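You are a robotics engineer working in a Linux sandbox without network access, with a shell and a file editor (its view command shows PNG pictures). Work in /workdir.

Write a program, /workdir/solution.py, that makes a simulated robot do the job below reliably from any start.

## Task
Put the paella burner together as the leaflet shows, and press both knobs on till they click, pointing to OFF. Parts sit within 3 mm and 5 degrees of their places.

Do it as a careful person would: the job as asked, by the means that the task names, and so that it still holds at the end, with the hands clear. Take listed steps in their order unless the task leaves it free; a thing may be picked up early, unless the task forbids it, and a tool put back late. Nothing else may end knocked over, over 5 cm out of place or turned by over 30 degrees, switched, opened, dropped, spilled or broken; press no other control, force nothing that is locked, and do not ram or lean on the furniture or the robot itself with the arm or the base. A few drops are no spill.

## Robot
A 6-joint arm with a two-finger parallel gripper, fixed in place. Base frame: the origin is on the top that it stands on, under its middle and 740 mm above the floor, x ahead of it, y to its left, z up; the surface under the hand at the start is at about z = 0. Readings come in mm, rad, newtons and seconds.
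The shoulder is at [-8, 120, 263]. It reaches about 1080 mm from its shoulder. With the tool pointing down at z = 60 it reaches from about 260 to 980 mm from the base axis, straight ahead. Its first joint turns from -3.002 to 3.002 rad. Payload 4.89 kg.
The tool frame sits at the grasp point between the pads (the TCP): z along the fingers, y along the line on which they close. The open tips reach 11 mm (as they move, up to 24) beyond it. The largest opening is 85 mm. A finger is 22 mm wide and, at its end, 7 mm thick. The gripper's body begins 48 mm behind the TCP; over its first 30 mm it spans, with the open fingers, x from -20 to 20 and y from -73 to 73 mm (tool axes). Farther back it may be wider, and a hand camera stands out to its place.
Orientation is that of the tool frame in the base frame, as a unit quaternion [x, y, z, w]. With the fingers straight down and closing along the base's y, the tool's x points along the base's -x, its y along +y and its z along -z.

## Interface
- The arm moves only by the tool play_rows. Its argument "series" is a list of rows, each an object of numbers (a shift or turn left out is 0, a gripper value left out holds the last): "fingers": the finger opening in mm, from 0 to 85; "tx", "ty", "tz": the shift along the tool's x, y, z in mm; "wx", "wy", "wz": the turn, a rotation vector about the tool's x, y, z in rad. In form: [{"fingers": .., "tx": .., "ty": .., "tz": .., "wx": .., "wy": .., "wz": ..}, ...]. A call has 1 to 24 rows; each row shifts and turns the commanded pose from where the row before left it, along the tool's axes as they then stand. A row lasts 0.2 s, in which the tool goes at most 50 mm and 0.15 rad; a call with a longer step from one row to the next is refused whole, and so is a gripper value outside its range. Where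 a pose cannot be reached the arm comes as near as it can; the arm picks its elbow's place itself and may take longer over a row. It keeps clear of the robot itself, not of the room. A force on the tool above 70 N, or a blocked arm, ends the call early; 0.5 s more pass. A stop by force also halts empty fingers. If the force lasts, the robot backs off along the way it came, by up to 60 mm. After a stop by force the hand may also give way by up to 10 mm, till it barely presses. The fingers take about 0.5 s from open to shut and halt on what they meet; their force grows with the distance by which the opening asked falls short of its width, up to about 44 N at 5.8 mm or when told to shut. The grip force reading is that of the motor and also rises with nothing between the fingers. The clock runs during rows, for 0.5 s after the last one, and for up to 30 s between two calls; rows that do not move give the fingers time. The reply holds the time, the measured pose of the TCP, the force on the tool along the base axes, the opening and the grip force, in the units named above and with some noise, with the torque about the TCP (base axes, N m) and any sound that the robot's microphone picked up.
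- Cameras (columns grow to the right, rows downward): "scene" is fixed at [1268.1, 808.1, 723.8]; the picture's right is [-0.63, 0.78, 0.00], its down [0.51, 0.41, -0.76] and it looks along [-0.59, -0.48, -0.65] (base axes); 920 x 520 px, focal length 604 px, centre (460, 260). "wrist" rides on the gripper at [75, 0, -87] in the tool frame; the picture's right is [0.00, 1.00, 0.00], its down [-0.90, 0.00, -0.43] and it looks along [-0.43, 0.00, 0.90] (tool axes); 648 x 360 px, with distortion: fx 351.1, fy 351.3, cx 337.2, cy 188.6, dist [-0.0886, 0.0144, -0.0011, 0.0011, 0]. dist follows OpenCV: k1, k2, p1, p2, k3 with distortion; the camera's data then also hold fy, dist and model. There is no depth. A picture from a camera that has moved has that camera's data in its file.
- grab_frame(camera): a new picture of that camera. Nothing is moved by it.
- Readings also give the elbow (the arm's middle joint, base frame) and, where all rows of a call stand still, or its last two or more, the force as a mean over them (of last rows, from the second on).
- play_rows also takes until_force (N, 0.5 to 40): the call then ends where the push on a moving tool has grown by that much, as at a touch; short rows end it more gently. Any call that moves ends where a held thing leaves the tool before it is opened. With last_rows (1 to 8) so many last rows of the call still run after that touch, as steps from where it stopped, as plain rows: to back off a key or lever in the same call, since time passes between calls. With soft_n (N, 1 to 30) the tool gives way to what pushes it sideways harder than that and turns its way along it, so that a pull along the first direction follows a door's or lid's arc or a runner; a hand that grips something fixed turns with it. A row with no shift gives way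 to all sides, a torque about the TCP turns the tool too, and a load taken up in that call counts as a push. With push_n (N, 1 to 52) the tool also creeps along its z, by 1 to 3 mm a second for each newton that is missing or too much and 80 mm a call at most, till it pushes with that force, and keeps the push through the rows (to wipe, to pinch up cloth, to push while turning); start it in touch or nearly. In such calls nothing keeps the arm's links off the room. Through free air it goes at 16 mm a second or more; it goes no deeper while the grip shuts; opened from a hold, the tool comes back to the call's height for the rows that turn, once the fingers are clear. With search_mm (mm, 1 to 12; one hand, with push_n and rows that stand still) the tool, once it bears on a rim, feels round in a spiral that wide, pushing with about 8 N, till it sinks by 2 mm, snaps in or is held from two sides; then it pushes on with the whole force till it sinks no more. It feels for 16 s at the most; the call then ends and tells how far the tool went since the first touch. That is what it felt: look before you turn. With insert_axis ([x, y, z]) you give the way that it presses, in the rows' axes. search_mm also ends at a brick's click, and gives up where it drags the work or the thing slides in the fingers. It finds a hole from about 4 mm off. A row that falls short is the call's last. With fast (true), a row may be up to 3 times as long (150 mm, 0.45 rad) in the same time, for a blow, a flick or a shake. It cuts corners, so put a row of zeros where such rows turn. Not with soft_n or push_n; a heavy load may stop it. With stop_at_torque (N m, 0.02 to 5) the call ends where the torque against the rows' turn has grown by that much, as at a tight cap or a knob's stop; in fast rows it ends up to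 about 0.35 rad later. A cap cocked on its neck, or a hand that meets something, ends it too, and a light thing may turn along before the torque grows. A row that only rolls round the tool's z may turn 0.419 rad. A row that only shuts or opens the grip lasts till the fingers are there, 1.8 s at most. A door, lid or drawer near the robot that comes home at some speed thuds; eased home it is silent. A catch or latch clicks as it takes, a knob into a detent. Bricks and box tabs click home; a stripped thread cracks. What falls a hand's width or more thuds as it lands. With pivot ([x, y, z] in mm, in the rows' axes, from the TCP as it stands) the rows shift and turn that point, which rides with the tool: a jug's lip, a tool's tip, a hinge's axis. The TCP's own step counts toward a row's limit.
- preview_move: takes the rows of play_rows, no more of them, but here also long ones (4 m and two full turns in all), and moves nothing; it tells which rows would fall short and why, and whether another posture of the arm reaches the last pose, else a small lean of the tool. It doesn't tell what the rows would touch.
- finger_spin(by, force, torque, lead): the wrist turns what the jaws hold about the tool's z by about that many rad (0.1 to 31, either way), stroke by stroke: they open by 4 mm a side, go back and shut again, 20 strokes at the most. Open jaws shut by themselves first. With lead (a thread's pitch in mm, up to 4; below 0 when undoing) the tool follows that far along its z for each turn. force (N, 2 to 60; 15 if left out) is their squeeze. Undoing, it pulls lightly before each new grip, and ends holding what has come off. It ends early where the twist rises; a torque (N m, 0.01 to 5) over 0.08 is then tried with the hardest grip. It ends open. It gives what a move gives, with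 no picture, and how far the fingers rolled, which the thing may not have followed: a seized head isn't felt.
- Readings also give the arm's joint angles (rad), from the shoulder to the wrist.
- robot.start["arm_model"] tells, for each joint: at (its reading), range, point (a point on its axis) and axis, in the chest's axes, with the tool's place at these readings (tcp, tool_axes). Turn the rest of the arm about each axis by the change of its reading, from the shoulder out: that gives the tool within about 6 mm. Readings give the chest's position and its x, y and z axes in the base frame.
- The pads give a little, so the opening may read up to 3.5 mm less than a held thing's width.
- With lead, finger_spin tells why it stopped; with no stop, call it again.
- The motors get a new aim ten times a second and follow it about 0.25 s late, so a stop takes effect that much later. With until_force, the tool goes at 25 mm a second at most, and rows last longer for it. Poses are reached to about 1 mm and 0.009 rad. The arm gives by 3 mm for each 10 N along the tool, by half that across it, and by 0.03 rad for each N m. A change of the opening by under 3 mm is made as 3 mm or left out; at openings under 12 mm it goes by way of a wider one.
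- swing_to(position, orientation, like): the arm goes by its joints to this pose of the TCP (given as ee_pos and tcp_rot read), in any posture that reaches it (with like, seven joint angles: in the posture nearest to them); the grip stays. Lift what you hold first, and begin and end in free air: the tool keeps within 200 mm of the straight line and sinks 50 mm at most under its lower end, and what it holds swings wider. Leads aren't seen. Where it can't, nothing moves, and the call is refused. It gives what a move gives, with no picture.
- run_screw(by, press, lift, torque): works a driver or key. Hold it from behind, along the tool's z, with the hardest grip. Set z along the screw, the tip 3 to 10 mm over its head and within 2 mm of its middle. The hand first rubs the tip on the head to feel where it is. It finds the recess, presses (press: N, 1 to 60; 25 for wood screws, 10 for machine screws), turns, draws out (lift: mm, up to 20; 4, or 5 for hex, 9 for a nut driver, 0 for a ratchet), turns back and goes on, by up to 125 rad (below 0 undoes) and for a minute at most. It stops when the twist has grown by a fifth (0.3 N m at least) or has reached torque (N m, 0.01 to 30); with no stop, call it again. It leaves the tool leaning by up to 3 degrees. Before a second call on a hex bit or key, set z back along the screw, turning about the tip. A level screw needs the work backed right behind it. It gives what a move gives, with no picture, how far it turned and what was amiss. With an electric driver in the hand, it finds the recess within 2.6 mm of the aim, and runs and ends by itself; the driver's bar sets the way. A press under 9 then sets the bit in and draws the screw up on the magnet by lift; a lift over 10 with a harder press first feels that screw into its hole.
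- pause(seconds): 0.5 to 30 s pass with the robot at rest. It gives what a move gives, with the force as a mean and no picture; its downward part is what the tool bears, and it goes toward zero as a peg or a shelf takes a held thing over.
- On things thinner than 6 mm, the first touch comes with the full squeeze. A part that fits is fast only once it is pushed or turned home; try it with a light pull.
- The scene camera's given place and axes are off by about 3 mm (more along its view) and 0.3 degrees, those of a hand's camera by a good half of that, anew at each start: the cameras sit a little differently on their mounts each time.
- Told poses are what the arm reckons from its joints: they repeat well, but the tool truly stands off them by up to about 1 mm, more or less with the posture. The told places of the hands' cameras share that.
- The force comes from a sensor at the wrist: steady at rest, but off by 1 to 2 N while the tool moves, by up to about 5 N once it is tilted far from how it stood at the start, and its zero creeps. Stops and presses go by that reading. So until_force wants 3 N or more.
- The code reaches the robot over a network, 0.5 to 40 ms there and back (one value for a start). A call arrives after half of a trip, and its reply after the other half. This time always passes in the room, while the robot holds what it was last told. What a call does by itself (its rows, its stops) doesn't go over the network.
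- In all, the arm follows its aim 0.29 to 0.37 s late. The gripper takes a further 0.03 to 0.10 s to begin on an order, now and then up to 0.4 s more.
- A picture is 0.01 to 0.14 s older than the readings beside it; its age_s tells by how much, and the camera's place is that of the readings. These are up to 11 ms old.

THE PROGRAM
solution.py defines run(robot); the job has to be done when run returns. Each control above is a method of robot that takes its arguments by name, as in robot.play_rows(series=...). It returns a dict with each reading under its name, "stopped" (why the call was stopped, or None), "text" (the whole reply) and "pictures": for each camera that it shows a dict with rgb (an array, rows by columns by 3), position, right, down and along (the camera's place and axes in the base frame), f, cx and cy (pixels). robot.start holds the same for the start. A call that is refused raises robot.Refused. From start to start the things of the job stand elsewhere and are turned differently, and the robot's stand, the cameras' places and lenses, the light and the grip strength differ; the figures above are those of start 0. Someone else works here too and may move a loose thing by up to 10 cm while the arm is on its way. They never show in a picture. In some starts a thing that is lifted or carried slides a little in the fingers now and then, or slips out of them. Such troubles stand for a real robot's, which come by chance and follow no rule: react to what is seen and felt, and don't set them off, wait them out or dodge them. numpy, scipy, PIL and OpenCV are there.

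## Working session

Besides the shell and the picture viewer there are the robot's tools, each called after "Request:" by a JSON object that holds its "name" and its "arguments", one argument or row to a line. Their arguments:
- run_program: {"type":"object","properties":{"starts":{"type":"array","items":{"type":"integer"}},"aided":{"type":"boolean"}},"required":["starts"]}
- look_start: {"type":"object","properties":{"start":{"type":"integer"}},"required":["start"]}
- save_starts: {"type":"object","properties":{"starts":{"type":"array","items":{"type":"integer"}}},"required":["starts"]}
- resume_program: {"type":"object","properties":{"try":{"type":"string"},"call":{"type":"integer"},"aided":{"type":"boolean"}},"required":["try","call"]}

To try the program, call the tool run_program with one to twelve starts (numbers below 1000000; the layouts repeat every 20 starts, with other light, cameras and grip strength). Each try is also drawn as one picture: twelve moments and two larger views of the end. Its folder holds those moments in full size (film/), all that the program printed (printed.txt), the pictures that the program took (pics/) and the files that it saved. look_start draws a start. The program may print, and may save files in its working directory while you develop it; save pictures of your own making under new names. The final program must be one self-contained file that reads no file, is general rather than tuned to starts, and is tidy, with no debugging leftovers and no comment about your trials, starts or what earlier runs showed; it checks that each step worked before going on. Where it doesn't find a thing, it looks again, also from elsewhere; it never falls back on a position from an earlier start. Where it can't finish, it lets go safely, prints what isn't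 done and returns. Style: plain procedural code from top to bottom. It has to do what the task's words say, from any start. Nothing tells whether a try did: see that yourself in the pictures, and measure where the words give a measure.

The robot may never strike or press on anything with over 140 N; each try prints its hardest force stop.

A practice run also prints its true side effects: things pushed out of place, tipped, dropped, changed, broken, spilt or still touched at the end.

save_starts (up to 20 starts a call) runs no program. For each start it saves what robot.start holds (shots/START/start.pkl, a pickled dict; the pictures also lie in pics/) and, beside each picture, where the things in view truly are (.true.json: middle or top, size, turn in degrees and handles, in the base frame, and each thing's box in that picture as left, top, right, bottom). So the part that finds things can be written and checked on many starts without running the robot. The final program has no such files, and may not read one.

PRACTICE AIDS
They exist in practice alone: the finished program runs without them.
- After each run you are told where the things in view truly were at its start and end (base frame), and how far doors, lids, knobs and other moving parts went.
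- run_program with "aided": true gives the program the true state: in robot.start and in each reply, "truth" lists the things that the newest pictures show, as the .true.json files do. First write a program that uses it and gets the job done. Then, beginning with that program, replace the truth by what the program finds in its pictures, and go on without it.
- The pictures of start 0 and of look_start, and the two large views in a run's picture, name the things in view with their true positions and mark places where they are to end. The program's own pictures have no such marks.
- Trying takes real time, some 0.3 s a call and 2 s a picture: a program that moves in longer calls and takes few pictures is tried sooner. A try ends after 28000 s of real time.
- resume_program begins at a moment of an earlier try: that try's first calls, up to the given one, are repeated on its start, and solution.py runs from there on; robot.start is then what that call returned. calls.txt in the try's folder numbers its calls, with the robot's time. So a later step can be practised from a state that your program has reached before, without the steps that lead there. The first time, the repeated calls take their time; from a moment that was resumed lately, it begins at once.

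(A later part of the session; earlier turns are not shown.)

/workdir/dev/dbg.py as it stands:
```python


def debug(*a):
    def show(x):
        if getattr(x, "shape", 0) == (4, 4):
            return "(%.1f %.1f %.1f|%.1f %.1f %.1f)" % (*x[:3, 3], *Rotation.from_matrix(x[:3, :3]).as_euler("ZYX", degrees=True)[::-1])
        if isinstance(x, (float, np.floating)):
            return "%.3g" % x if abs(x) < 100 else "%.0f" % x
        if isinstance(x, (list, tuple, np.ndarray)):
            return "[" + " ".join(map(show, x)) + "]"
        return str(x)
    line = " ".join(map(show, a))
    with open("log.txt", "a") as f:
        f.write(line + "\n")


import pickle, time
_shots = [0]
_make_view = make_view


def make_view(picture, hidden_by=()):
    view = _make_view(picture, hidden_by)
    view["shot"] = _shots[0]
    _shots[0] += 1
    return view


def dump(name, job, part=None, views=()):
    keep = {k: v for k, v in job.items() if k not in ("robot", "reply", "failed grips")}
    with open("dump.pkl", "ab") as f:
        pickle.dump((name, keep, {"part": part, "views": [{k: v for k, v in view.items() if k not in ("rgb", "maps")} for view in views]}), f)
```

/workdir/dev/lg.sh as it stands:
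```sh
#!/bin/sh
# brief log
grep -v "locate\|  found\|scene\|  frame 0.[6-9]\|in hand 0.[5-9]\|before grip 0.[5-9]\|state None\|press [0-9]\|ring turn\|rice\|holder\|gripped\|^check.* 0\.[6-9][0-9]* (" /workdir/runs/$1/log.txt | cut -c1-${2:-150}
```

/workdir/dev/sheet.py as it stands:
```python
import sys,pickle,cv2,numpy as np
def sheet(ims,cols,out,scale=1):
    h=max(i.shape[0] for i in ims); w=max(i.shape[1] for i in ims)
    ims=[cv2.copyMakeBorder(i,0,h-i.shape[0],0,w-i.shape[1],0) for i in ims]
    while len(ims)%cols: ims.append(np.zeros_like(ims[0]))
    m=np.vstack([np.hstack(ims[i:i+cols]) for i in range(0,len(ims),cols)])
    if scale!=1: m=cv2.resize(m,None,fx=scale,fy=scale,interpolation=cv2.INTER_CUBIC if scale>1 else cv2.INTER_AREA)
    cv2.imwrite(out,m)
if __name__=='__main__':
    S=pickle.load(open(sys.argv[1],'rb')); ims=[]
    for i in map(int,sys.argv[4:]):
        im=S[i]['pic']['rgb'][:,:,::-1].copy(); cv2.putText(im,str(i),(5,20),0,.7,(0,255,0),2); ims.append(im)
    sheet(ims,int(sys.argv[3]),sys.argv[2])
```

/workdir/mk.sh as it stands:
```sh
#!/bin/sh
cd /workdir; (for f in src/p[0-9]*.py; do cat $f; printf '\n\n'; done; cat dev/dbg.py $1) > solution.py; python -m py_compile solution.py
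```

```bash
cd /workdir && cat src/p6*.py; cat dev/sub.py dev/off.py dev/ev2.py dev/mc.py
```

```text
# ---------------------------------------------------------------- handling a part

# How a held part may have moved, as (penalty, guesses, leeway), in axes at the pads with y along the closing and z down.
SLIDES = [pose(Z * depth) for depth in (0, 5, 10, 15)]
SHIFTS = [pose(X * 5), pose(-X * 5)] + [pose(rotation=turn(Y * angle * DEG)) for angle in (10, -10, 22, -22)]
SAGS = [pose(rotation=turn(axis * angle * DEG)) for axis, angle in ((X, 8), (X, -8), (X, 18), (X, -18), (Z, 6), (Z, -6))]
SMALL_PART_SLIPS = [(0, SLIDES[:1], (1, 0.3, 0.1, 0.002, 0.01, 0.004)), (0.06, SLIDES, (0.1, 0.3, 4, 0.002, 0.01, 0.004)),
                    (0.22, SLIDES + SHIFTS, (3, 0.3, 3, 0.004, 0.1, 0.006))]
RING_SLIPS = [(0, SLIDES[:1], (1, 0.5, 1, 0.1, 0.1, 0.1)), (0.08, SLIDES + SHIFTS + SAGS, (3, 1, 3, 0.1, 0.1, 0.1))]


def leave(job, opening):
    """Open the fingers and draw the hand back along them."""
    job["held"] = None
    set_fingers(job, opening)
    start = job["aim"]
    glide(job, start @ pose(-Z * 12), 5)
    glide(job, start @ pose(-Z * STAND_OFF))


def see_in_hand(job, part, views):
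    """Measure how the held part sits in the fingers. Returns whether it was seen."""
    kind, tool, others = part["kind"], job["tool"], solids_of(job, [part])
    pads = tool @ pose(Z * (fingertip(job["opening"]) - (20 if kind in RADIUS else 10)), turn(Y * np.arctan2(-tool[2, 0], -tool[2, 2])))
    slips, reaches = (RING_SLIPS, (24, 16, 12, *REACHES)) if kind in RADIUS else (SMALL_PART_SLIPS, (12, *REACHES))
    dump("hand", job, part=part, views=views)  # debug
    score, quality, T = -1, 0, part["T"]
    for penalty, guesses, leeway in slips:
        for guess in guesses:
            if score < 0.82 - penalty:
                found = refine(kind, pads @ guess @ inv(pads) @ part["T"], views, others, np.array(leeway), pads, reaches)
                if found[0] - penalty > score:
                    score, (quality, T) = found[0] - penalty, found
                    debug("    slipped" if penalty else "    in hand", quality, penalty, inv(pads) @ T @ inv(part["T"]) @ pads, job["opening"])
    if quality > 0.35:
        part["T"], part["in hand"] = T, inv(tool) @ T
    return quality > 0.35


def take(job, part, move):
    """Grip a part and lift it. Returns whether it is held."""
    grip, kind, opening = move["grip"], part["kind"], move["taking"]["opening"]
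    set_fingers(job, opening)
    if not travel(job, part["T"] @ pose(grip["aside"]) @ grip["T"] @ pose(-Z * STAND_OFF)):
        return False
    quality, T = refine(kind, part["T"], [look(job)], solids_of(job, [part]), np.repeat([0.1, 0.001], 3))
    debug("  before grip", quality, inv(part["T"]) @ T)
    if quality < 0.3:
        return False
    goal, beside = T @ grip["T"], T @ pose(grip["aside"]) @ grip["T"]
    if glide(job, beside @ pose(-Z * 10), 5, until_force=8) and follow(job, [[beside], [goal]], 2, until_force=8):
        rest(job)
        error = inv(job["tool"]) @ goal
        set_fingers(job, 0)
        debug("  gripped", error, job["opening"], job["reply"]["finger_force"])
        if -5.5 < job["opening"] - grip["width"] < 2.5:
            # The pads square the part up, except within their own plane.
            part["in hand"] = pose(error[:3, 3] * (1, 0, 1), turn(Y * rotvec(error)[1])) @ inv(grip["T"])
            job["held"] = part
    if job["held"] is None:
        job["failed grips"].append(grip)
        leave(job, opening)
        return False
    glide(job, raised(job["aim"], DEPTH[kind] + 8), 4)
    way = job["held"] and way_up(obstacles(job, part), job["aim"], 110, job["opening"], load_of(job))
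    if way and follow(job, [way], 15):
        see_in_hand(job, part, [look(job)] + ([look_from_afar(job)] if kind in RADIUS else []))
    return job["held"] is not None


def hold_at(job, part, target, height, pace, force=10):
    """Bring the held part to a height over a target. Returns whether it met nothing on the way."""
    return glide(job, raised(target, height) @ inv(part["in hand"]), pace, until_force=force) and job["held"] is part


def lay_down(job, part, target, opening):
    """Lower the held part onto the table and let it go. Returns whether it got there."""
    if not travel(job, raised(target, 45) @ inv(part["in hand"])):
        return False
    see_in_hand(job, part, [look(job)] + ([look_from_afar(job)] if part["kind"] in RADIUS else []))
    if hold_at(job, part, target, 8, 5):
        hold_at(job, part, target, -5, 1.2, 7)
    debug("  laid", inv(target) @ part["T"])
    if job["held"] is None or peg_offsets(part, target)[:, 2].min() > 12:
        return False
    leave(job, opening)
    return True


def set_aside(job, part):
    """Get rid of the held part: on a free spot or, if there is none, by lowering it where it is."""
    room, grip = obstacles(job, part), {"T": inv(part["in hand"]), "width": job["opening"] + 2}
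    for poses in stopovers(job, part, room):
        ways = [(way["cost"] + cost + gap(T, part["T"])[1], way["opening"], T)
                for T, cost in poses for way in [access(room, part["kind"], T, grip)] if way]
        for _, opening, T in sorted(ways, key=lambda way: way[0])[:2]:
            if job["held"] is None or lay_down(job, part, T, opening):
                return
    if job["held"] is part:
        glide(job, raised(job["aim"], -job["aim"][2, 3]), 3, until_force=7)
        leave(job, job["opening"] + 16)


def line_up(job, part, seat):
    """Bring the held part just over its seat, by pictures that show both. Returns what went wrong, if anything."""
    kind = part["kind"]
    for height in (DEPTH[kind] + 12, DEPTH[kind] + 5):
        views = [look(job)]
        if job["held"] is part and not track_frame(job, views):
            return "frame"
        if job["held"] is None or not see_in_hand(job, part, views + ([calibrated_afar(job)] if kind in RADIUS else [])):
            return "part"
        if not hold_at(job, part, seat_pose(job, kind, seat), height, 4):
            return "way"
    return None


def insert(job, part, seat, short):
    """Lower the held part into its seat, feeling for the hole if it stops early. Returns whether it went in."""
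    kind, target = part["kind"], seat_pose(job, part["kind"], seat)
    entered = {"knob": 6, "support": 19}.get(kind, 8)
    hold_at(job, part, target, short - 0.5, 1.5)
    rest(job)
    debug("  lowered", inv(target) @ part["T"], peg_offsets(part, target)[:, 2], job["reply"]["mean force"])
    if job["held"] is part and peg_offsets(part, target)[:, 2].mean() > (entered if kind in RADIUS else short + 4):
        play(job, [{"tz": 0.0}], push_n=9, search_mm=4, insert_axis=(-job["tool"][2, :3]).tolist())
        rest(job)
        debug("  felt", inv(target) @ part["T"], job["reply"]["mean force"])
        job["aim"] = job["tool"]
    if job["held"] is None or peg_offsets(part, target)[:, 2].mean() > entered:
        return False
    if kind == "knob" and press_till_click(job):
        job["clicked"].add(seat)
    return kind != "knob" or seat in job["clicked"] or peg_offsets(part, target)[0, 2] < 3


def press_till_click(job):
    """Push straight down, harder and harder, until a click is heard, and ease off again. Returns whether it was."""
    snaps, zero, start = job["snaps"], rest(job)[2], job["aim"]
    for depth in np.arange(2, 20, 1.3):
        glide(job, raised(start, -depth), 1.5)
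        force = rest(job)[2] - zero
        debug("    press", depth, force, job["tool"][:3, 3] - start[:3, 3])
        if job["snaps"] > snaps or force > 38:
            break
    glide(job, raised(job["aim"], 0.3 * max(force, 0)), 2)
    return job["snaps"] > snaps


def put_in(job, part, seat, grip):
    """Carry the held part to a seat, set it in and let it go. Returns whether that worked."""
    kind = part["kind"]
    for _ in range(4):
        target = seat_pose(job, kind, seat)
        leaving = seating(obstacles(job, part), kind, target, grip)
        if not (leaving and travel(job, raised(target, DEPTH[kind] + 35) @ inv(part["in hand"]))):
            return False
        trouble = line_up(job, part, seat)
        if not trouble and insert(job, part, seat, leaving["short"]):
            leave(job, leaving["opening"])
            return True
        glide(job, raised(job["aim"], DEPTH[kind] + 15), 4)
        if trouble == "part" or (trouble == "frame" and not measure_frame(job)) or job["held"] is None:
            return False
    return False


def push_clear(job, part):
    """Push a part that the hand cannot take where it lies a little way along the table."""
    way = plan_push(job, part)
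    debug("  push", way)
    if way:
        start, end = way
        set_fingers(job, 0)
        if travel(job, start @ pose(-Z * STAND_OFF)):
            if glide(job, start, 5, until_force=8):
                glide(job, end, 5, until_force=12)
                part["T"] = job["aim"] @ inv(start) @ part["T"]
                glide(job, blend(job["aim"], start, 5 / max(gap(job["aim"], start)[0], 5)), 5)
            glide(job, job["aim"] @ pose(-Z * STAND_OFF), 10)


def press_home(job, part, seat):
    """Push down with the shut fingertips on a part that is in its seat but not yet home."""
    kind, room = part["kind"], obstacles(job, part)
    offsets = peg_offsets(part, seat_pose(job, kind, seat))[:, 2]
    top = apply(part["T"], (*PEGS[kind][offsets.argmax(), :2], {"knob": 24, "support": 34}.get(kind, 39)))
    poses = [pose(top, turn(Z * yaw) @ turn(Y * (np.pi + lean * DEG))) @ pose(-Z * fingertip(0)) for lean in (0, 20) for yaw in every(30)]
    T = max(poses, key=lambda P: min(clearance(room, raised(P, up), 0) for up in (-offsets.max(), 30)) - 20 * P[2, 2] - gap(P, job["tool"])[1])
    set_fingers(job, 0)
    if travel(job, raised(T, 25)):
        glide(job, raised(T, -offsets.max() - 10), 1.5, until_force=15)
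        debug("  pressed", job["tool"][:3, 3] - T[:3, 3])
        if kind == "knob" and (press_till_click(job) or part["presses"]):
            job["clicked"].add(seat)
        glide(job, raised(T, 25), 8)
    part["presses"] += 1


# ---------------------------------------------------------------- the job

def is_home(job, part, seat):
    target = seat_pose(job, part["kind"], seat)
    return (peg_offsets(part, target)[:, 2].max() < 2 and gap(target, part["T"])[1] < 4.5 * DEG
            and (part["kind"] != "knob" or seat in job["clicked"]))


def advance(job, part):
    """Look at a part and do the next thing that it needs. Returns False if it is not to be seen."""
    views = inspect(job, part) or inspect(job, part) or (find_fallen(job, part) and inspect(job, part))
    if not views:
        return False
    if part["T"][2, 3] > 45 and not track_frame(job, views):
        measure_frame(job)
    seat = seat_of(job, part)
    debug("  state", seat, [inv(seat_pose(job, part["kind"], s)) @ part["T"] for s in free_seats(job, part["kind"]) if gap(seat_pose(job, part["kind"], s), part["T"])[0] < 40])
    if seat is not None and is_home(job, part, seat):
        part["seat"] = seat
    elif seat is not None and part["presses"] < 2:
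        press_home(job, part, seat)
    else:
        move, done = plan_move(job, part), False
        debug("  move", move and [move["seat"], move["cost"], move["grip"]["cost"], move["grip"]["width"], move["taking"]["opening"], move["leaving"]["opening"], move["leaving"]["short"], part["T"] @ move["grip"]["T"], move["target"]])
        if move is None: dump("none", job, part=part)  # debug
        if move is None:
            push_clear(job, part)
        elif take(job, part, move):
            part["presses"] = 0
            if move["seat"] is None:
                done = lay_down(job, part, move["target"], move["leaving"]["opening"])
            else:
                done = put_in(job, part, move["seat"], move["grip"])
        if job["held"] is part:
            set_aside(job, part)
        part["setbacks"] += not done
        job["last"] = part
    return True


def fit_all(job, kind):
    """Fill the seats of one kind. Returns whether all are filled."""
    for _ in range(6 + 6 * len(SEATS[kind])):
        if not free_seats(job, kind):
            break
        loose = [part for part in things_of(job, kind) if "seat" not in part]
        # The part just handled comes first, then those that are not upright, as they suit fewer seats.
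        part = min(loose, key=lambda p: (p["setbacks"] - 1.5 * (p is job["last"]), p["T"][2, 2]), default=None)
        debug("==", kind, job["time"], part and part["T"])
        if part is None or not advance(job, part):
            measure_frame(job)
            find_loose_things(job, sweep(job))
    return not free_seats(job, kind)


def check_burner(job):
    """Look the whole burner over; a part that does not show in its place counts as loose again."""
    views = measure_frame(job)
    for part in [thing for thing in job["things"] if "seat" in thing]:
        quality, part["T"] = refine(part["kind"], part["T"], views, solids_of(job, [part]), np.repeat([0.5, 0.01], 3))
        debug("check", part["kind"], quality, inv(seat_pose(job, part["kind"], part["seat"])) @ part["T"])
        if quality < 0.4 or seat_of(job, part) is None or not is_home(job, part, part["seat"]):
            del part["seat"]


def assemble(job):
    if not any(locate_frame(job) and calibrate(job) for _ in range(4)):
        return
    find_loose_things(job, sweep(job))
    if all(fit_all(job, kind) for kind in SEATS):
        check_burner(job)
        all(fit_all(job, kind) for kind in SEATS)


def run(robot):
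    job = {"robot": robot, "held": None, "last": None, "mount": np.eye(4), "scene mount": np.eye(4),
           "failed grips": [], "clicked": set(), "snaps": 0, "sweeps": 0}
    note(job, robot.start)
    job["aim"] = job["home"] = job["tool"]
    find_furniture(job)
    try:
        assemble(job)
    except robot.Refused as refusal:
        print("A move was refused:", refusal)
        job["aim"] = job["tool"]
    if job["held"] is not None:
        set_aside(job, job["held"])
    travel(job, job["home"])
    missing = [f"{len(free_seats(job, kind))} {kind}(s)" for kind in SEATS if free_seats(job, kind)]
    print("Not fitted: " + ", ".join(missing) if missing else "The burner is assembled.")
    debug("END", job["time"], missing, time.process_time())
def sub(p,*pairs):
    import glob
    p=glob.glob('/workdir/src/'+p+'*')[0]; s=open(p).read()
    for a,b in zip(pairs[::2],pairs[1::2]):
        assert s.count(a)==1,(a,s.count(a))
        s=s.replace(a,b)
    open(p,'w').write(s)
import sys; sys.path.insert(0,'/workdir/dev')
exec(open('/workdir/dev/ev2.py').read().split("if __name__")[0])
def P(x,y,z,r,p,yw): return pose((x,y,z),Rotation.from_euler('ZYX',[yw,p,r],degrees=True).as_matrix())
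def seat_all(job,*kinds):
    for kind in kinds:
        for k,t in enumerate(things_of(job,kind)): t['seat']=k; t['T']=seat_pose(job,kind,k)
def detail(room,T,opening=85):
    q=joints_for(T)
    if q is None: return None
    hand,line=hand_solids(round(opening)),arm_at(q)[1]
    corners=apply(T,np.vstack([s['corners'] for s in hand]))
    return q, np.array([from_segment(corners, line[k], line[k + 1]) - radius for k, radius in ((0, 85), (1, 75), (2, 70), (4, 58))]), np.array([from_segment(room["for arm"], line[k], line[k + 1]) - radius for k, radius in ((2, 66), (3, 82), (4, 62), (5, 68), (6, 64))]), round(float(clearance(room,T,opening)),1)
"""planner on truth layouts"""
exec(open('/workdir/dev/load.py').read())
import sys
def debug(*a): pass
class Fake:
    def __init__(s,st): s.st=st
    def grab_frame(s,camera): return s.st
import copy
_cache={}
def true_job(n,side):
    import os
    f=f"/tmp/tj{n}_{side}.pkl"
    if not os.path.exists(f): j={k:v for k,v in true_job0(n,side).items() if k not in ("robot","reply")}; open(f,"wb").write(pickle.dumps(j))
    return pickle.load(open(f,"rb"))
def true_job0(n,side):
    st=pickle.load(open(f'/workdir/shots/{n}/start.pkl','rb'))
    job={"robot":Fake(st),"held":None,"mount":np.eye(4),"scene mount":np.eye(4),"failed grips":[],"snaps":0}
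    note(job,st); job['aim']=job['hub']=job['tool']; find_furniture(job)
    for t in truth(n):
        c=np.array(t['centre']); yaw=t['yaw']*DEG; nm=t['name']
        if 'frame' in nm: job['frame']['T']=flat_pose(c[0],c[1],0,yaw)@pose((-80,0,0))
        if 'ring' in nm: job['things'].append({'kind':nm.split()[0]+' ring','T':flat_pose(c[0],c[1],0,yaw)})
        if 'knob' in nm: job['things'].append({'kind':'knob','T':flat_pose(c[0],c[1],0,yaw)})
        if 'holder' in nm: job['things'].append({'kind':'holder','T':flat_pose(c[0],c[1],0,yaw+np.pi)})
        if nm=='pan support':
            tl=t['tilt']; R=turn(Z*(yaw+np.pi))@(turn(X*side*tl*DEG) if tl>55 else turn(Y*tl*DEG))
            if tl>80: R=turn(Z*(yaw+np.pi))@RESTS['support'][side<0][:3,:3]
            T=pose(c-R@(38.5,0,5),R)
            if tl>80: T[2,3]=8
            job['things'].append({'kind':'support','T':T,'tilt':tl})
    return job
if __name__=='__main__':
  for n in map(int,sys.argv[1:]):
    job=true_job(n,1); out=[]; t0=time.time()
    for kind in SEATS:
        for part in sorted(things_of(job,kind),key=lambda p:p['T'][2,2]):
            s=kind[0]+str(part.get('tilt',''))+':'
            for k in range(3):
                m=plan_move(job,part)
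                if not m: s+='FAIL'; break
                part['T']=m['target']; s+='%.0f'%m['cost']+('>' if m['seat'] is None else '')
                if m['seat'] is not None: part['seat']=m['seat']; break
            out.append(s)
    print(n,' '.join(out),'rice' if things_of(job,'rice box') else 'NORICE','%.0fs'%(time.time()-t0),flush=True)
"""planner under shifted / dropped parts"""
exec(open('/workdir/dev/off.py').read())
def scenario(n,seed,drop):
    rng=np.random.default_rng(seed*100+n); job=true_job(n,int(rng.choice([-1,1]))); job['frame']['T'][2,3]=0
    loose=[t for t in job['things'] if t['kind'] in SEATS and t.get('tilt',90)>20 and (t['kind']!='support' or t['T'][2,3]<26)]
    if drop: loose=[t for t in job['things'] if t['kind'] in ('support','knob')]
    part=loose[rng.integers(len(loose))]; kind=part['kind']
    for k in SEATS:
        if k==kind: break
        seat_all(job,k)
    mates=[t for t in things_of(job,kind) if t is not part]
    for t,s in zip(mates[:rng.integers(len(mates)+1)],rng.permutation(len(SEATS[kind]))): t['seat']=int(s); t['T']=seat_pose(job,kind,s)
    room=obstacles(job,part); tree=cKDTree(room['points'][room['points'][:,2]<(60 if kind in RADIUS else 130),:2]); c=middle_of(part)
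    for _ in range(200):
        a=rng.uniform(0,6.28); d=rng.uniform(40,100)
        T=flat_pose(c[0]+d*np.cos(a),c[1]+d*np.sin(a),0,rng.uniform(-.2,.2))@pose(-c*(1,1,0))@part['T']
        if drop: T=flat_pose(c[0]+d*np.cos(a),c[1]+d*np.sin(a),0,rng.uniform(0,6.28))@RESTS[kind][rng.choice({'support':[0,1,0,1,2,5]+[6]*(len(RESTS['support'])>6),'knob':[0,0,1,2,3,4,5]}[kind])]
        B=apply(T,SKIN[kind][::3]); e=np.abs(apply(inv(job['table']),B)[:,:2]).max(0)
        if tree.query(B[:,:2])[0].min()>(2 if drop else 8) and e[0]<640 and e[1]<340 and norm(B.mean(0)[:2])<1000: part['T']=T; return job,part
    return None,None
def attempt(job,part):
    s=''
    for k in range(6):
        m=plan_move(job,part)
        if not m and (w:=plan_push(job,part)):
            part['T']=w[1]@inv(w[0])@part['T']; s+='P>'; continue
        if not m:
            room=obstacles(job,part)
            return s+'FAIL takes=%d'%sum(bool(access(room,part['kind'],part['T'],g)) for g in GRIPS[part['kind']])
        part['T']=m['target']; s+='%.0f'%m['cost']+('>' if m['seat'] is None else '')
        if m['seat'] is not None: return s
    return s+'FAIL loop'
if __name__=='__main__':
    drop=int(sys.argv[1]); n_ok=n_all=0
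    for seed in range(int(sys.argv[2]),int(sys.argv[3])):
        for n in range(20):
            job,part=scenario(n,seed,drop)
            if job is None: continue
            T0=part['T']; t0=time.time(); r=attempt(job,part); n_all+=1; n_ok+='FAIL' not in r
            if 'FAIL' in r or 'P' in r or time.time()-t0>40: print(n,seed,part['kind'],desc(T0),r,'%.0fs'%(time.time()-t0),flush=True)
    print(n_ok,'of',n_all)
```

```bash
cd /workdir && export OMP_NUM_THREADS=1 OPENBLAS_NUM_THREADS=1 && ./mk.sh && cat dev/load.py | head -40; dev/lg.sh 023_start32 170 | tail -40; ls runs | tail -30
```

```text
import glob, pickle, json, time
def dump(*a,**k): pass
def debug(*a): print(*[desc(x) if getattr(x,"shape",0)==(4,4) else (round(float(x),3) if isinstance(x,float) else x) for x in a])
for f in sorted(glob.glob('/workdir/src/p[0-9]*.py')): exec(compile(open(f).read(),f,'exec'))
from sheet import sheet
np.set_printoptions(precision=2,suppress=True,linewidth=170)
def truth(i): return json.load(open(f'/workdir/shots/{i%20}/pics/000_scene.true.json'))['things']
def desc(T): return f"({T[0,3]:.1f},{T[1,3]:.1f},{T[2,3]:.1f}) ypr {Rotation.from_matrix(T[:3,:3]).as_euler('ZYX',degrees=True).round(1)}"
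def overlay(view,things,k=1,gam=.8):
    im=cv2.resize((255*(view['rgb'][:,:,::-1]/255.)**gam).astype(np.uint8),None,fx=k,fy=k,interpolation=cv2.INTER_CUBIC)
    for kind,T in things:
        for s in placed(SOLIDS[kind],T):
            if apply(inv(view['T']),s['corners'])[:,2].min()<20 or (s['paint']=='red' and False): continue
            px=(project(view,s['corners'])+.5)*k-.5
            if s['paint']=='red':
                for u in px[[0,8]]: cv2.circle(im,tuple(u.round().astype(int)),1,(0,255,0),-1)
            else: cv2.polylines(im,[cv2.convexHull((px*8).round().astype(np.int32))],True,(0,255,0),1,cv2.LINE_AA,3)
    return im

def undump(run):
    run=glob.glob(f'/workdir/runs/{run}')[0]
    pics=sorted(glob.glob(run+'/pics/*.png'),key=lambda f:int(f.split('/')[-1].split('_')[0])); pics=[p for p in pics if not p.split('/')[-1].startswith('000_')]
    def fill(x):
        if isinstance(x,dict):
            if 'shot' in x and 'rgb' not in x: x['rgb']=cv2.imread(pics[x['shot']])[:,:,::-1].copy(); x['maps']={}
            elif 'kind' not in x: [fill(v) for v in x.values()]
        elif isinstance(x,list): [fill(v) for v in x]
    out=[]
    with open(run+'/dump.pkl','rb') as f:
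        while True:
            try: out.append(pickle.load(f))
            except EOFError: break
    for o in out: fill(o[2])
    return out
== support 614 (235.1 427.7 7.1|-87.6 0.6 -64.2)
  move None
  push None
== support 623 (235.4 428.6 7.4|-89.6 2.9 -62.8)
  move None
  push None
== support 632 (235.7 429.0 7.5|-89.5 2.9 -62.9)
  move None
  push None
== support 645 (235.3 428.7 7.6|-90.1 3.0 -62.9)
  move None
  push None
== support 654 (235.6 428.7 7.2|-89.2 2.9 -62.8)
  move None
  push None
== support 664 (235.5 428.7 8.0|-90.0 2.8 -62.9)
  move None
  push None
== support 672 (235.5 428.8 7.9|-89.9 2.9 -62.9)
  move None
  push None
== support 680 (235.4 428.8 7.8|-89.5 3.1 -62.7)
  move None
  push None
== support 689 (235.4 428.9 8.7|-90.2 2.9 -62.9)
  move None
  push None
== support 698 (235.6 428.5 8.4|-91.0 3.1 -62.7)
  move None
  push None
== support 706 (235.4 428.8 7.5|-88.9 2.8 -63.0)
  move None
  push None
== support 714 (235.4 428.7 8.2|-90.0 2.9 -62.9)
  move None
  push None
== support 722 (235.4 428.8 7.7|-89.2 2.9 -62.9)
  move None
  push None
END 733 [1 support(s) 2 knob(s)] 107
019_start4
019_start6
019_start7
019_start8
019_start9
020_start1
020_start10
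020_start11
020_start14
020_start15
020_start16
020_start17
020_start18
020_start19
020_start3
020_start5
020_start6
021_start1
022_start15
023_start21
023_start22
023_start24
023_start26
023_start28
023_start29
023_start32
023_start33
023_start35
023_start36
023_start39
```

```bash
cd /workdir && export OMP_NUM_THREADS=1 OPENBLAS_NUM_THREADS=1 && dev/lg.sh 023_start32 170 | head -120 | cut -c1-170; cat dev/pt.py; cat dev/why15.py
```

```text
  find frame 0.887 (644.3 217.8 0.1|-0.0 0.0 -179.0)
calibrate 6 0.907 (642.9 218.1 -0.5|0.1 0.1 -179.1) (0.5 -2.1 0.9|-0.1 -0.1 0.1)
== small ring 61.6 (245.9 162.5 -0.4|-0.6 -0.5 0.0)
  move [0 5.24 2.98 18 34 34 3 (241.9 218.2 32.0|-179.8 -13.8 -170.9) (642.7 218.2 55.5|0.1 0.1 -179.1)]
  lowered (-0.0 -0.4 2.8|-0.1 0.1 -0.2) [2.68 2.78 2.92] [1.06 0.51 -1.48]
== small ring 149 (642.7 218.7 58.3|-0.0 0.2 -179.3)
  state 0 [(0.1 -0.0 -0.2|-0.2 -0.2 -0.4)]
== large ring 158 (923.8 201.8 0.8|-0.1 -0.0 -3.6)
  move [0 2.11 0 18 34 34 3 (854.4 116.3 33.3|-179.9 -0.2 -38.9) (642.8 218.2 55.5|0.1 0.2 -179.1)]
  lowered (0.2 0.7 4.2|0.0 -0.1 -0.3) [4.33 4.14 4.05] [1.58 -0.42 0.21]
== large ring 223 (642.5 217.6 59.7|0.1 0.1 -179.4)
  state 0 [(0.6 -0.5 -0.7|-0.1 0.1 -0.1)]
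== support 233 (236.5 428.0 8.0|-91.3 2.7 -62.8)
  move None
  push None
== support 243 (236.0 427.7 8.1|-89.1 -3.1 -63.3)
  move None
  push None
== support 252 (106.6 338.8 6.9|-91.2 2.4 48.2)
  move [0 8.24 2 16 32 32 9 (95.1 350.2 26.9|-175.8 40.2 140.8) (492.9 215.9 84.2|-0.1 -0.1 0.9)]
!!! DROP support (297.1 268.8 120.9|-41.5 23.9 24.0)
      ~ 288 thud None [1.1 -0.2 0.7]
== support 289 (297.1 268.9 120.8|-41.5 23.9 23.4)
  move [None 27 3.4 15.8 23.8 31.8 0 (302.8 337.5 27.0|-179.4 17.4 -137.4) (281.1 138.4 7.5|90.0 2.9 150.0)]
  before grip 0.423 (0.1 0.1 -0.2|-0.0 0.1 0.0)
    slipped 0.872 0.06 (-0.0 -0.3 1.6|-0.0 -0.6 0.0) 16
      ~ 339 None stopped in row 11: the force on the tool changed by as much as was ask [1.2 0.4 -1]
  laid (0.3 -1.0 0.5|-0.1 0.0 0.1)
== support 345 (281.1 139.0 6.5|89.9 2.8 150.0)
  move [0 8.51 2 16 32 32 11 (287.9 151.9 26.4|-175.9 -39.9 -122.7) (492.9 215.9 84.2|-0.1 -0.1 0.9)]
      ~ 379 thud stopped in row 5: the held thing left the tool; the commanded pose is  [0.8 0.2 0.5]
== support 379 (167.0 294.4 29.0|0.3 -0.6 3.2)
  move [2 1.28 0 16 32 32 0 (167.6 295.0 61.5|179.8 0.0 -176.8) (715.9 349.2 84.6|0.2 0.0 -119.1)]
    slipped 0.726 0.06 (-0.0 0.4 5.3|-0.0 -0.0 0.0) 16
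      ~ 426 None stopped in row 13: the force on the tool changed by as much as was ask [0.8 0 0.5]
  lowered (-0.2 0.5 19.0|0.1 0.1 -0.2) [19] [0.97 -0.19 0.46]
      ~ 435 None stopped in row 1: it sank and bears again, or is held from two sides;  [0.1 -0.4 1]
  felt (3.3 0.3 -4.5|-0.3 -1.1 0.2) [0.33 -0.4 0.91]
== support 441 (714.3 346.1 80.1|-0.1 -1.1 -118.9)
  state 2 [(0.4 -0.6 0.9|-1.3 2.9 0.1)]
== support 450 (285.6 138.7 131.9|89.4 5.0 148.6)
  move [0 8.37 2 16 32 32 11 (290.3 148.9 26.7|-175.6 -39.6 -121.3) (492.8 216.0 84.2|-0.1 -0.1 0.9)]
      ~ 494 thud stopped in row 11: the held thing left the tool; the commanded pose is [0.6 0.2 -0.2]
== support 494 (356.7 155.6 140.9|72.8 37.2 109.7)
  move [None 25.6 4.7 58 74 74 0 (344.5 108.8 22.9|179.7 -22.1 -114.4) (287.1 54.9 7.5|-90.0 2.9 0.0)]
      ~ 548 None stopped in row 9: the force on the tool changed by as much as was aske [0.8 -0.1 7.9]
  laid (0.6 -0.5 0.1|0.3 0.1 0.2)
== support 553 (287.7 55.0 8.0|-89.7 3.1 -0.1)
  move [0 8.61 2 16 32 32 9 (288.8 69.7 26.2|-176.4 40.1 92.2) (492.8 216.0 84.2|-0.1 -0.1 0.9)]
  lowered (-0.4 0.5 11.1|0.4 -0.2 -0.0) [11.1] [1.38 1.57 6.58]
== support 604 (492.4 216.4 95.3|0.4 -0.3 0.8)
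  state 0 [(0.2 0.3 1.4|-0.3 3.2 -0.2)]
== support 614 (235.1 427.7 7.1|-87.6 0.6 -64.2)
  move None
  push None
== support 623 (235.4 428.6 7.4|-89.6 2.9 -62.8)
  move None
  push None
== support 632 (235.7 429.0 7.5|-89.5 2.9 -62.9)
  move None
  push None
== support 645 (235.3 428.7 7.6|-90.1 3.0 -62.9)
  move None
  push None
== support 654 (235.6 428.7 7.2|-89.2 2.9 -62.8)
  move None
  push None
== support 664 (235.5 428.7 8.0|-90.0 2.8 -62.9)
  move None
  push None
== support 672 (235.5 428.8 7.9|-89.9 2.9 -62.9)
  move None
  push None
== support 680 (235.4 428.8 7.8|-89.5 3.1 -62.7)
  move None
  push None
== support 689 (235.4 428.9 8.7|-90.2 2.9 -62.9)
  move None
  push None
== support 698 (235.6 428.5 8.4|-91.0 3.1 -62.7)
  move None
  push None
== support 706 (235.4 428.8 7.5|-88.9 2.8 -63.0)
  move None
  push None
== support 714 (235.4 428.7 8.2|-90.0 2.9 -62.9)
  move None
  push None
== support 722 (235.4 428.8 7.7|-89.2 2.9 -62.9)
  move None
  push None
END 733 [1 support(s) 2 knob(s)] 107
"""pt.py RUN t0 t1 [cols scale cam]: sheet of the pictures taken between two robot times"""
import sys,glob,cv2
sys.path.insert(0,'/workdir/dev')
from sheet import sheet
run=glob.glob(f'/workdir/runs/{sys.argv[1]}')[0]
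calls=[(int(l.split()[0]),float(l.split()[1])) for l in open(run+'/calls.txt') if 'grab_frame' in l]
pics=[p for p in sorted(glob.glob(run+'/pics/*.png'),key=lambda f:int(f.split('/')[-1].split('_')[0])) if not p.split('/')[-1].startswith('000_')]
ims=[]
for (n,t),f in zip(calls,pics):
    if float(sys.argv[2])<=t<=float(sys.argv[3]) and (sys.argv[6] if len(sys.argv)>6 else 'wrist') in f:
        im=cv2.imread(f); im=(255*(im/255.)**.8).astype('uint8'); cv2.putText(im,'%s %.0fs'%(f.split('/')[-1][:4],t),(5,20),0,.7,(0,255,0),2); ims.append(im)
sheet(ims[:16],int(sys.argv[4]) if len(sys.argv)>4 else 3,'/tmp/a.png',float(sys.argv[5]) if len(sys.argv)>5 else .8)
print(len(ims))
exec(open('/workdir/dev/mc.py').read().split("if __name__")[0])
def explain(job,part):
    kind,room=part['kind'],obstacles(job,part)
    takes=[(i,round(g['cost']+a['cost'],1)) for i,g in enumerate(GRIPS[kind]) for a in [access(room,kind,part['T'],g)] if a]
    ends=[i for i,g in enumerate(GRIPS[kind]) if any(seating(room,kind,seat_pose(job,kind,s),g) for s in free_seats(job,kind))]
    print(desc(part['T']),'free',free_seats(job,kind)); print(' takes',sorted(takes,key=lambda t:t[1])); print(' ends',ends)
    for poses in stopovers(job,part,room):
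        out=[]
        for n,(T,cost) in enumerate(poses):
            a=[i for i,_ in takes if access(room,kind,T,GRIPS[kind][i])]; b=[i for i in ends if access(room,kind,T,GRIPS[kind][i])]
            out.append('%d/%d'%(len(a),len(b)))
        print('  spot',middle_of(dict(part,T=T))[:2].round(),'|',' | '.join(' '.join(out[k:k+12]) for k in range(0,len(out),12)))
if __name__=='__main__':
    d=[x for x in undump('020_start15') if x[0]=='none']
    for i,g in enumerate(GRIPS['support']):
        if i%2==0: print(i,g['width'],round(g['cost'],1),g['inserts'],g['T'][:3,2].round(2),end='; ')
    print()
    job,part=d[0][1],d[0][2]['part']; job['failed grips']=[]
    t0=time.time(); explain(job,part); print(time.time()-t0)
    for a in ((7,0,1),(13,0,1),(11,5,0)):
        explain(*scenario(*a))
```

```bash
cd /workdir && export OMP_NUM_THREADS=1 OPENBLAS_NUM_THREADS=1 && python dev/pt.py 023_start32 225 246 2 1 && python - <<'E'
import json
for t in json.load(open('/workdir/shots/12/pics/000_scene.true.json'))['things']: print(t['name'],t['centre'],t['yaw'],t.get('tilt'))
E
```

```text
4
burner frame [561.0, 216.0, 43.0] -179.0 0
small burner ring [243.0, 162.0, 20.0] -141.0 0
large burner ring [922.0, 201.0, 20.0] -113.0 0
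pan support [256.0, 396.0, 6.0] 117.0 90
pan support [126.0, 371.0, 6.0] -132.0 90
pan support [203.0, 296.0, 35.0] -177.0 0
gas knob [386.0, 353.0, 12.0] -130.0 0
gas knob [483.0, 415.0, 12.0] 11.0 0
leaflet [621.0, -108.0, 133.0] 180.0 0
```

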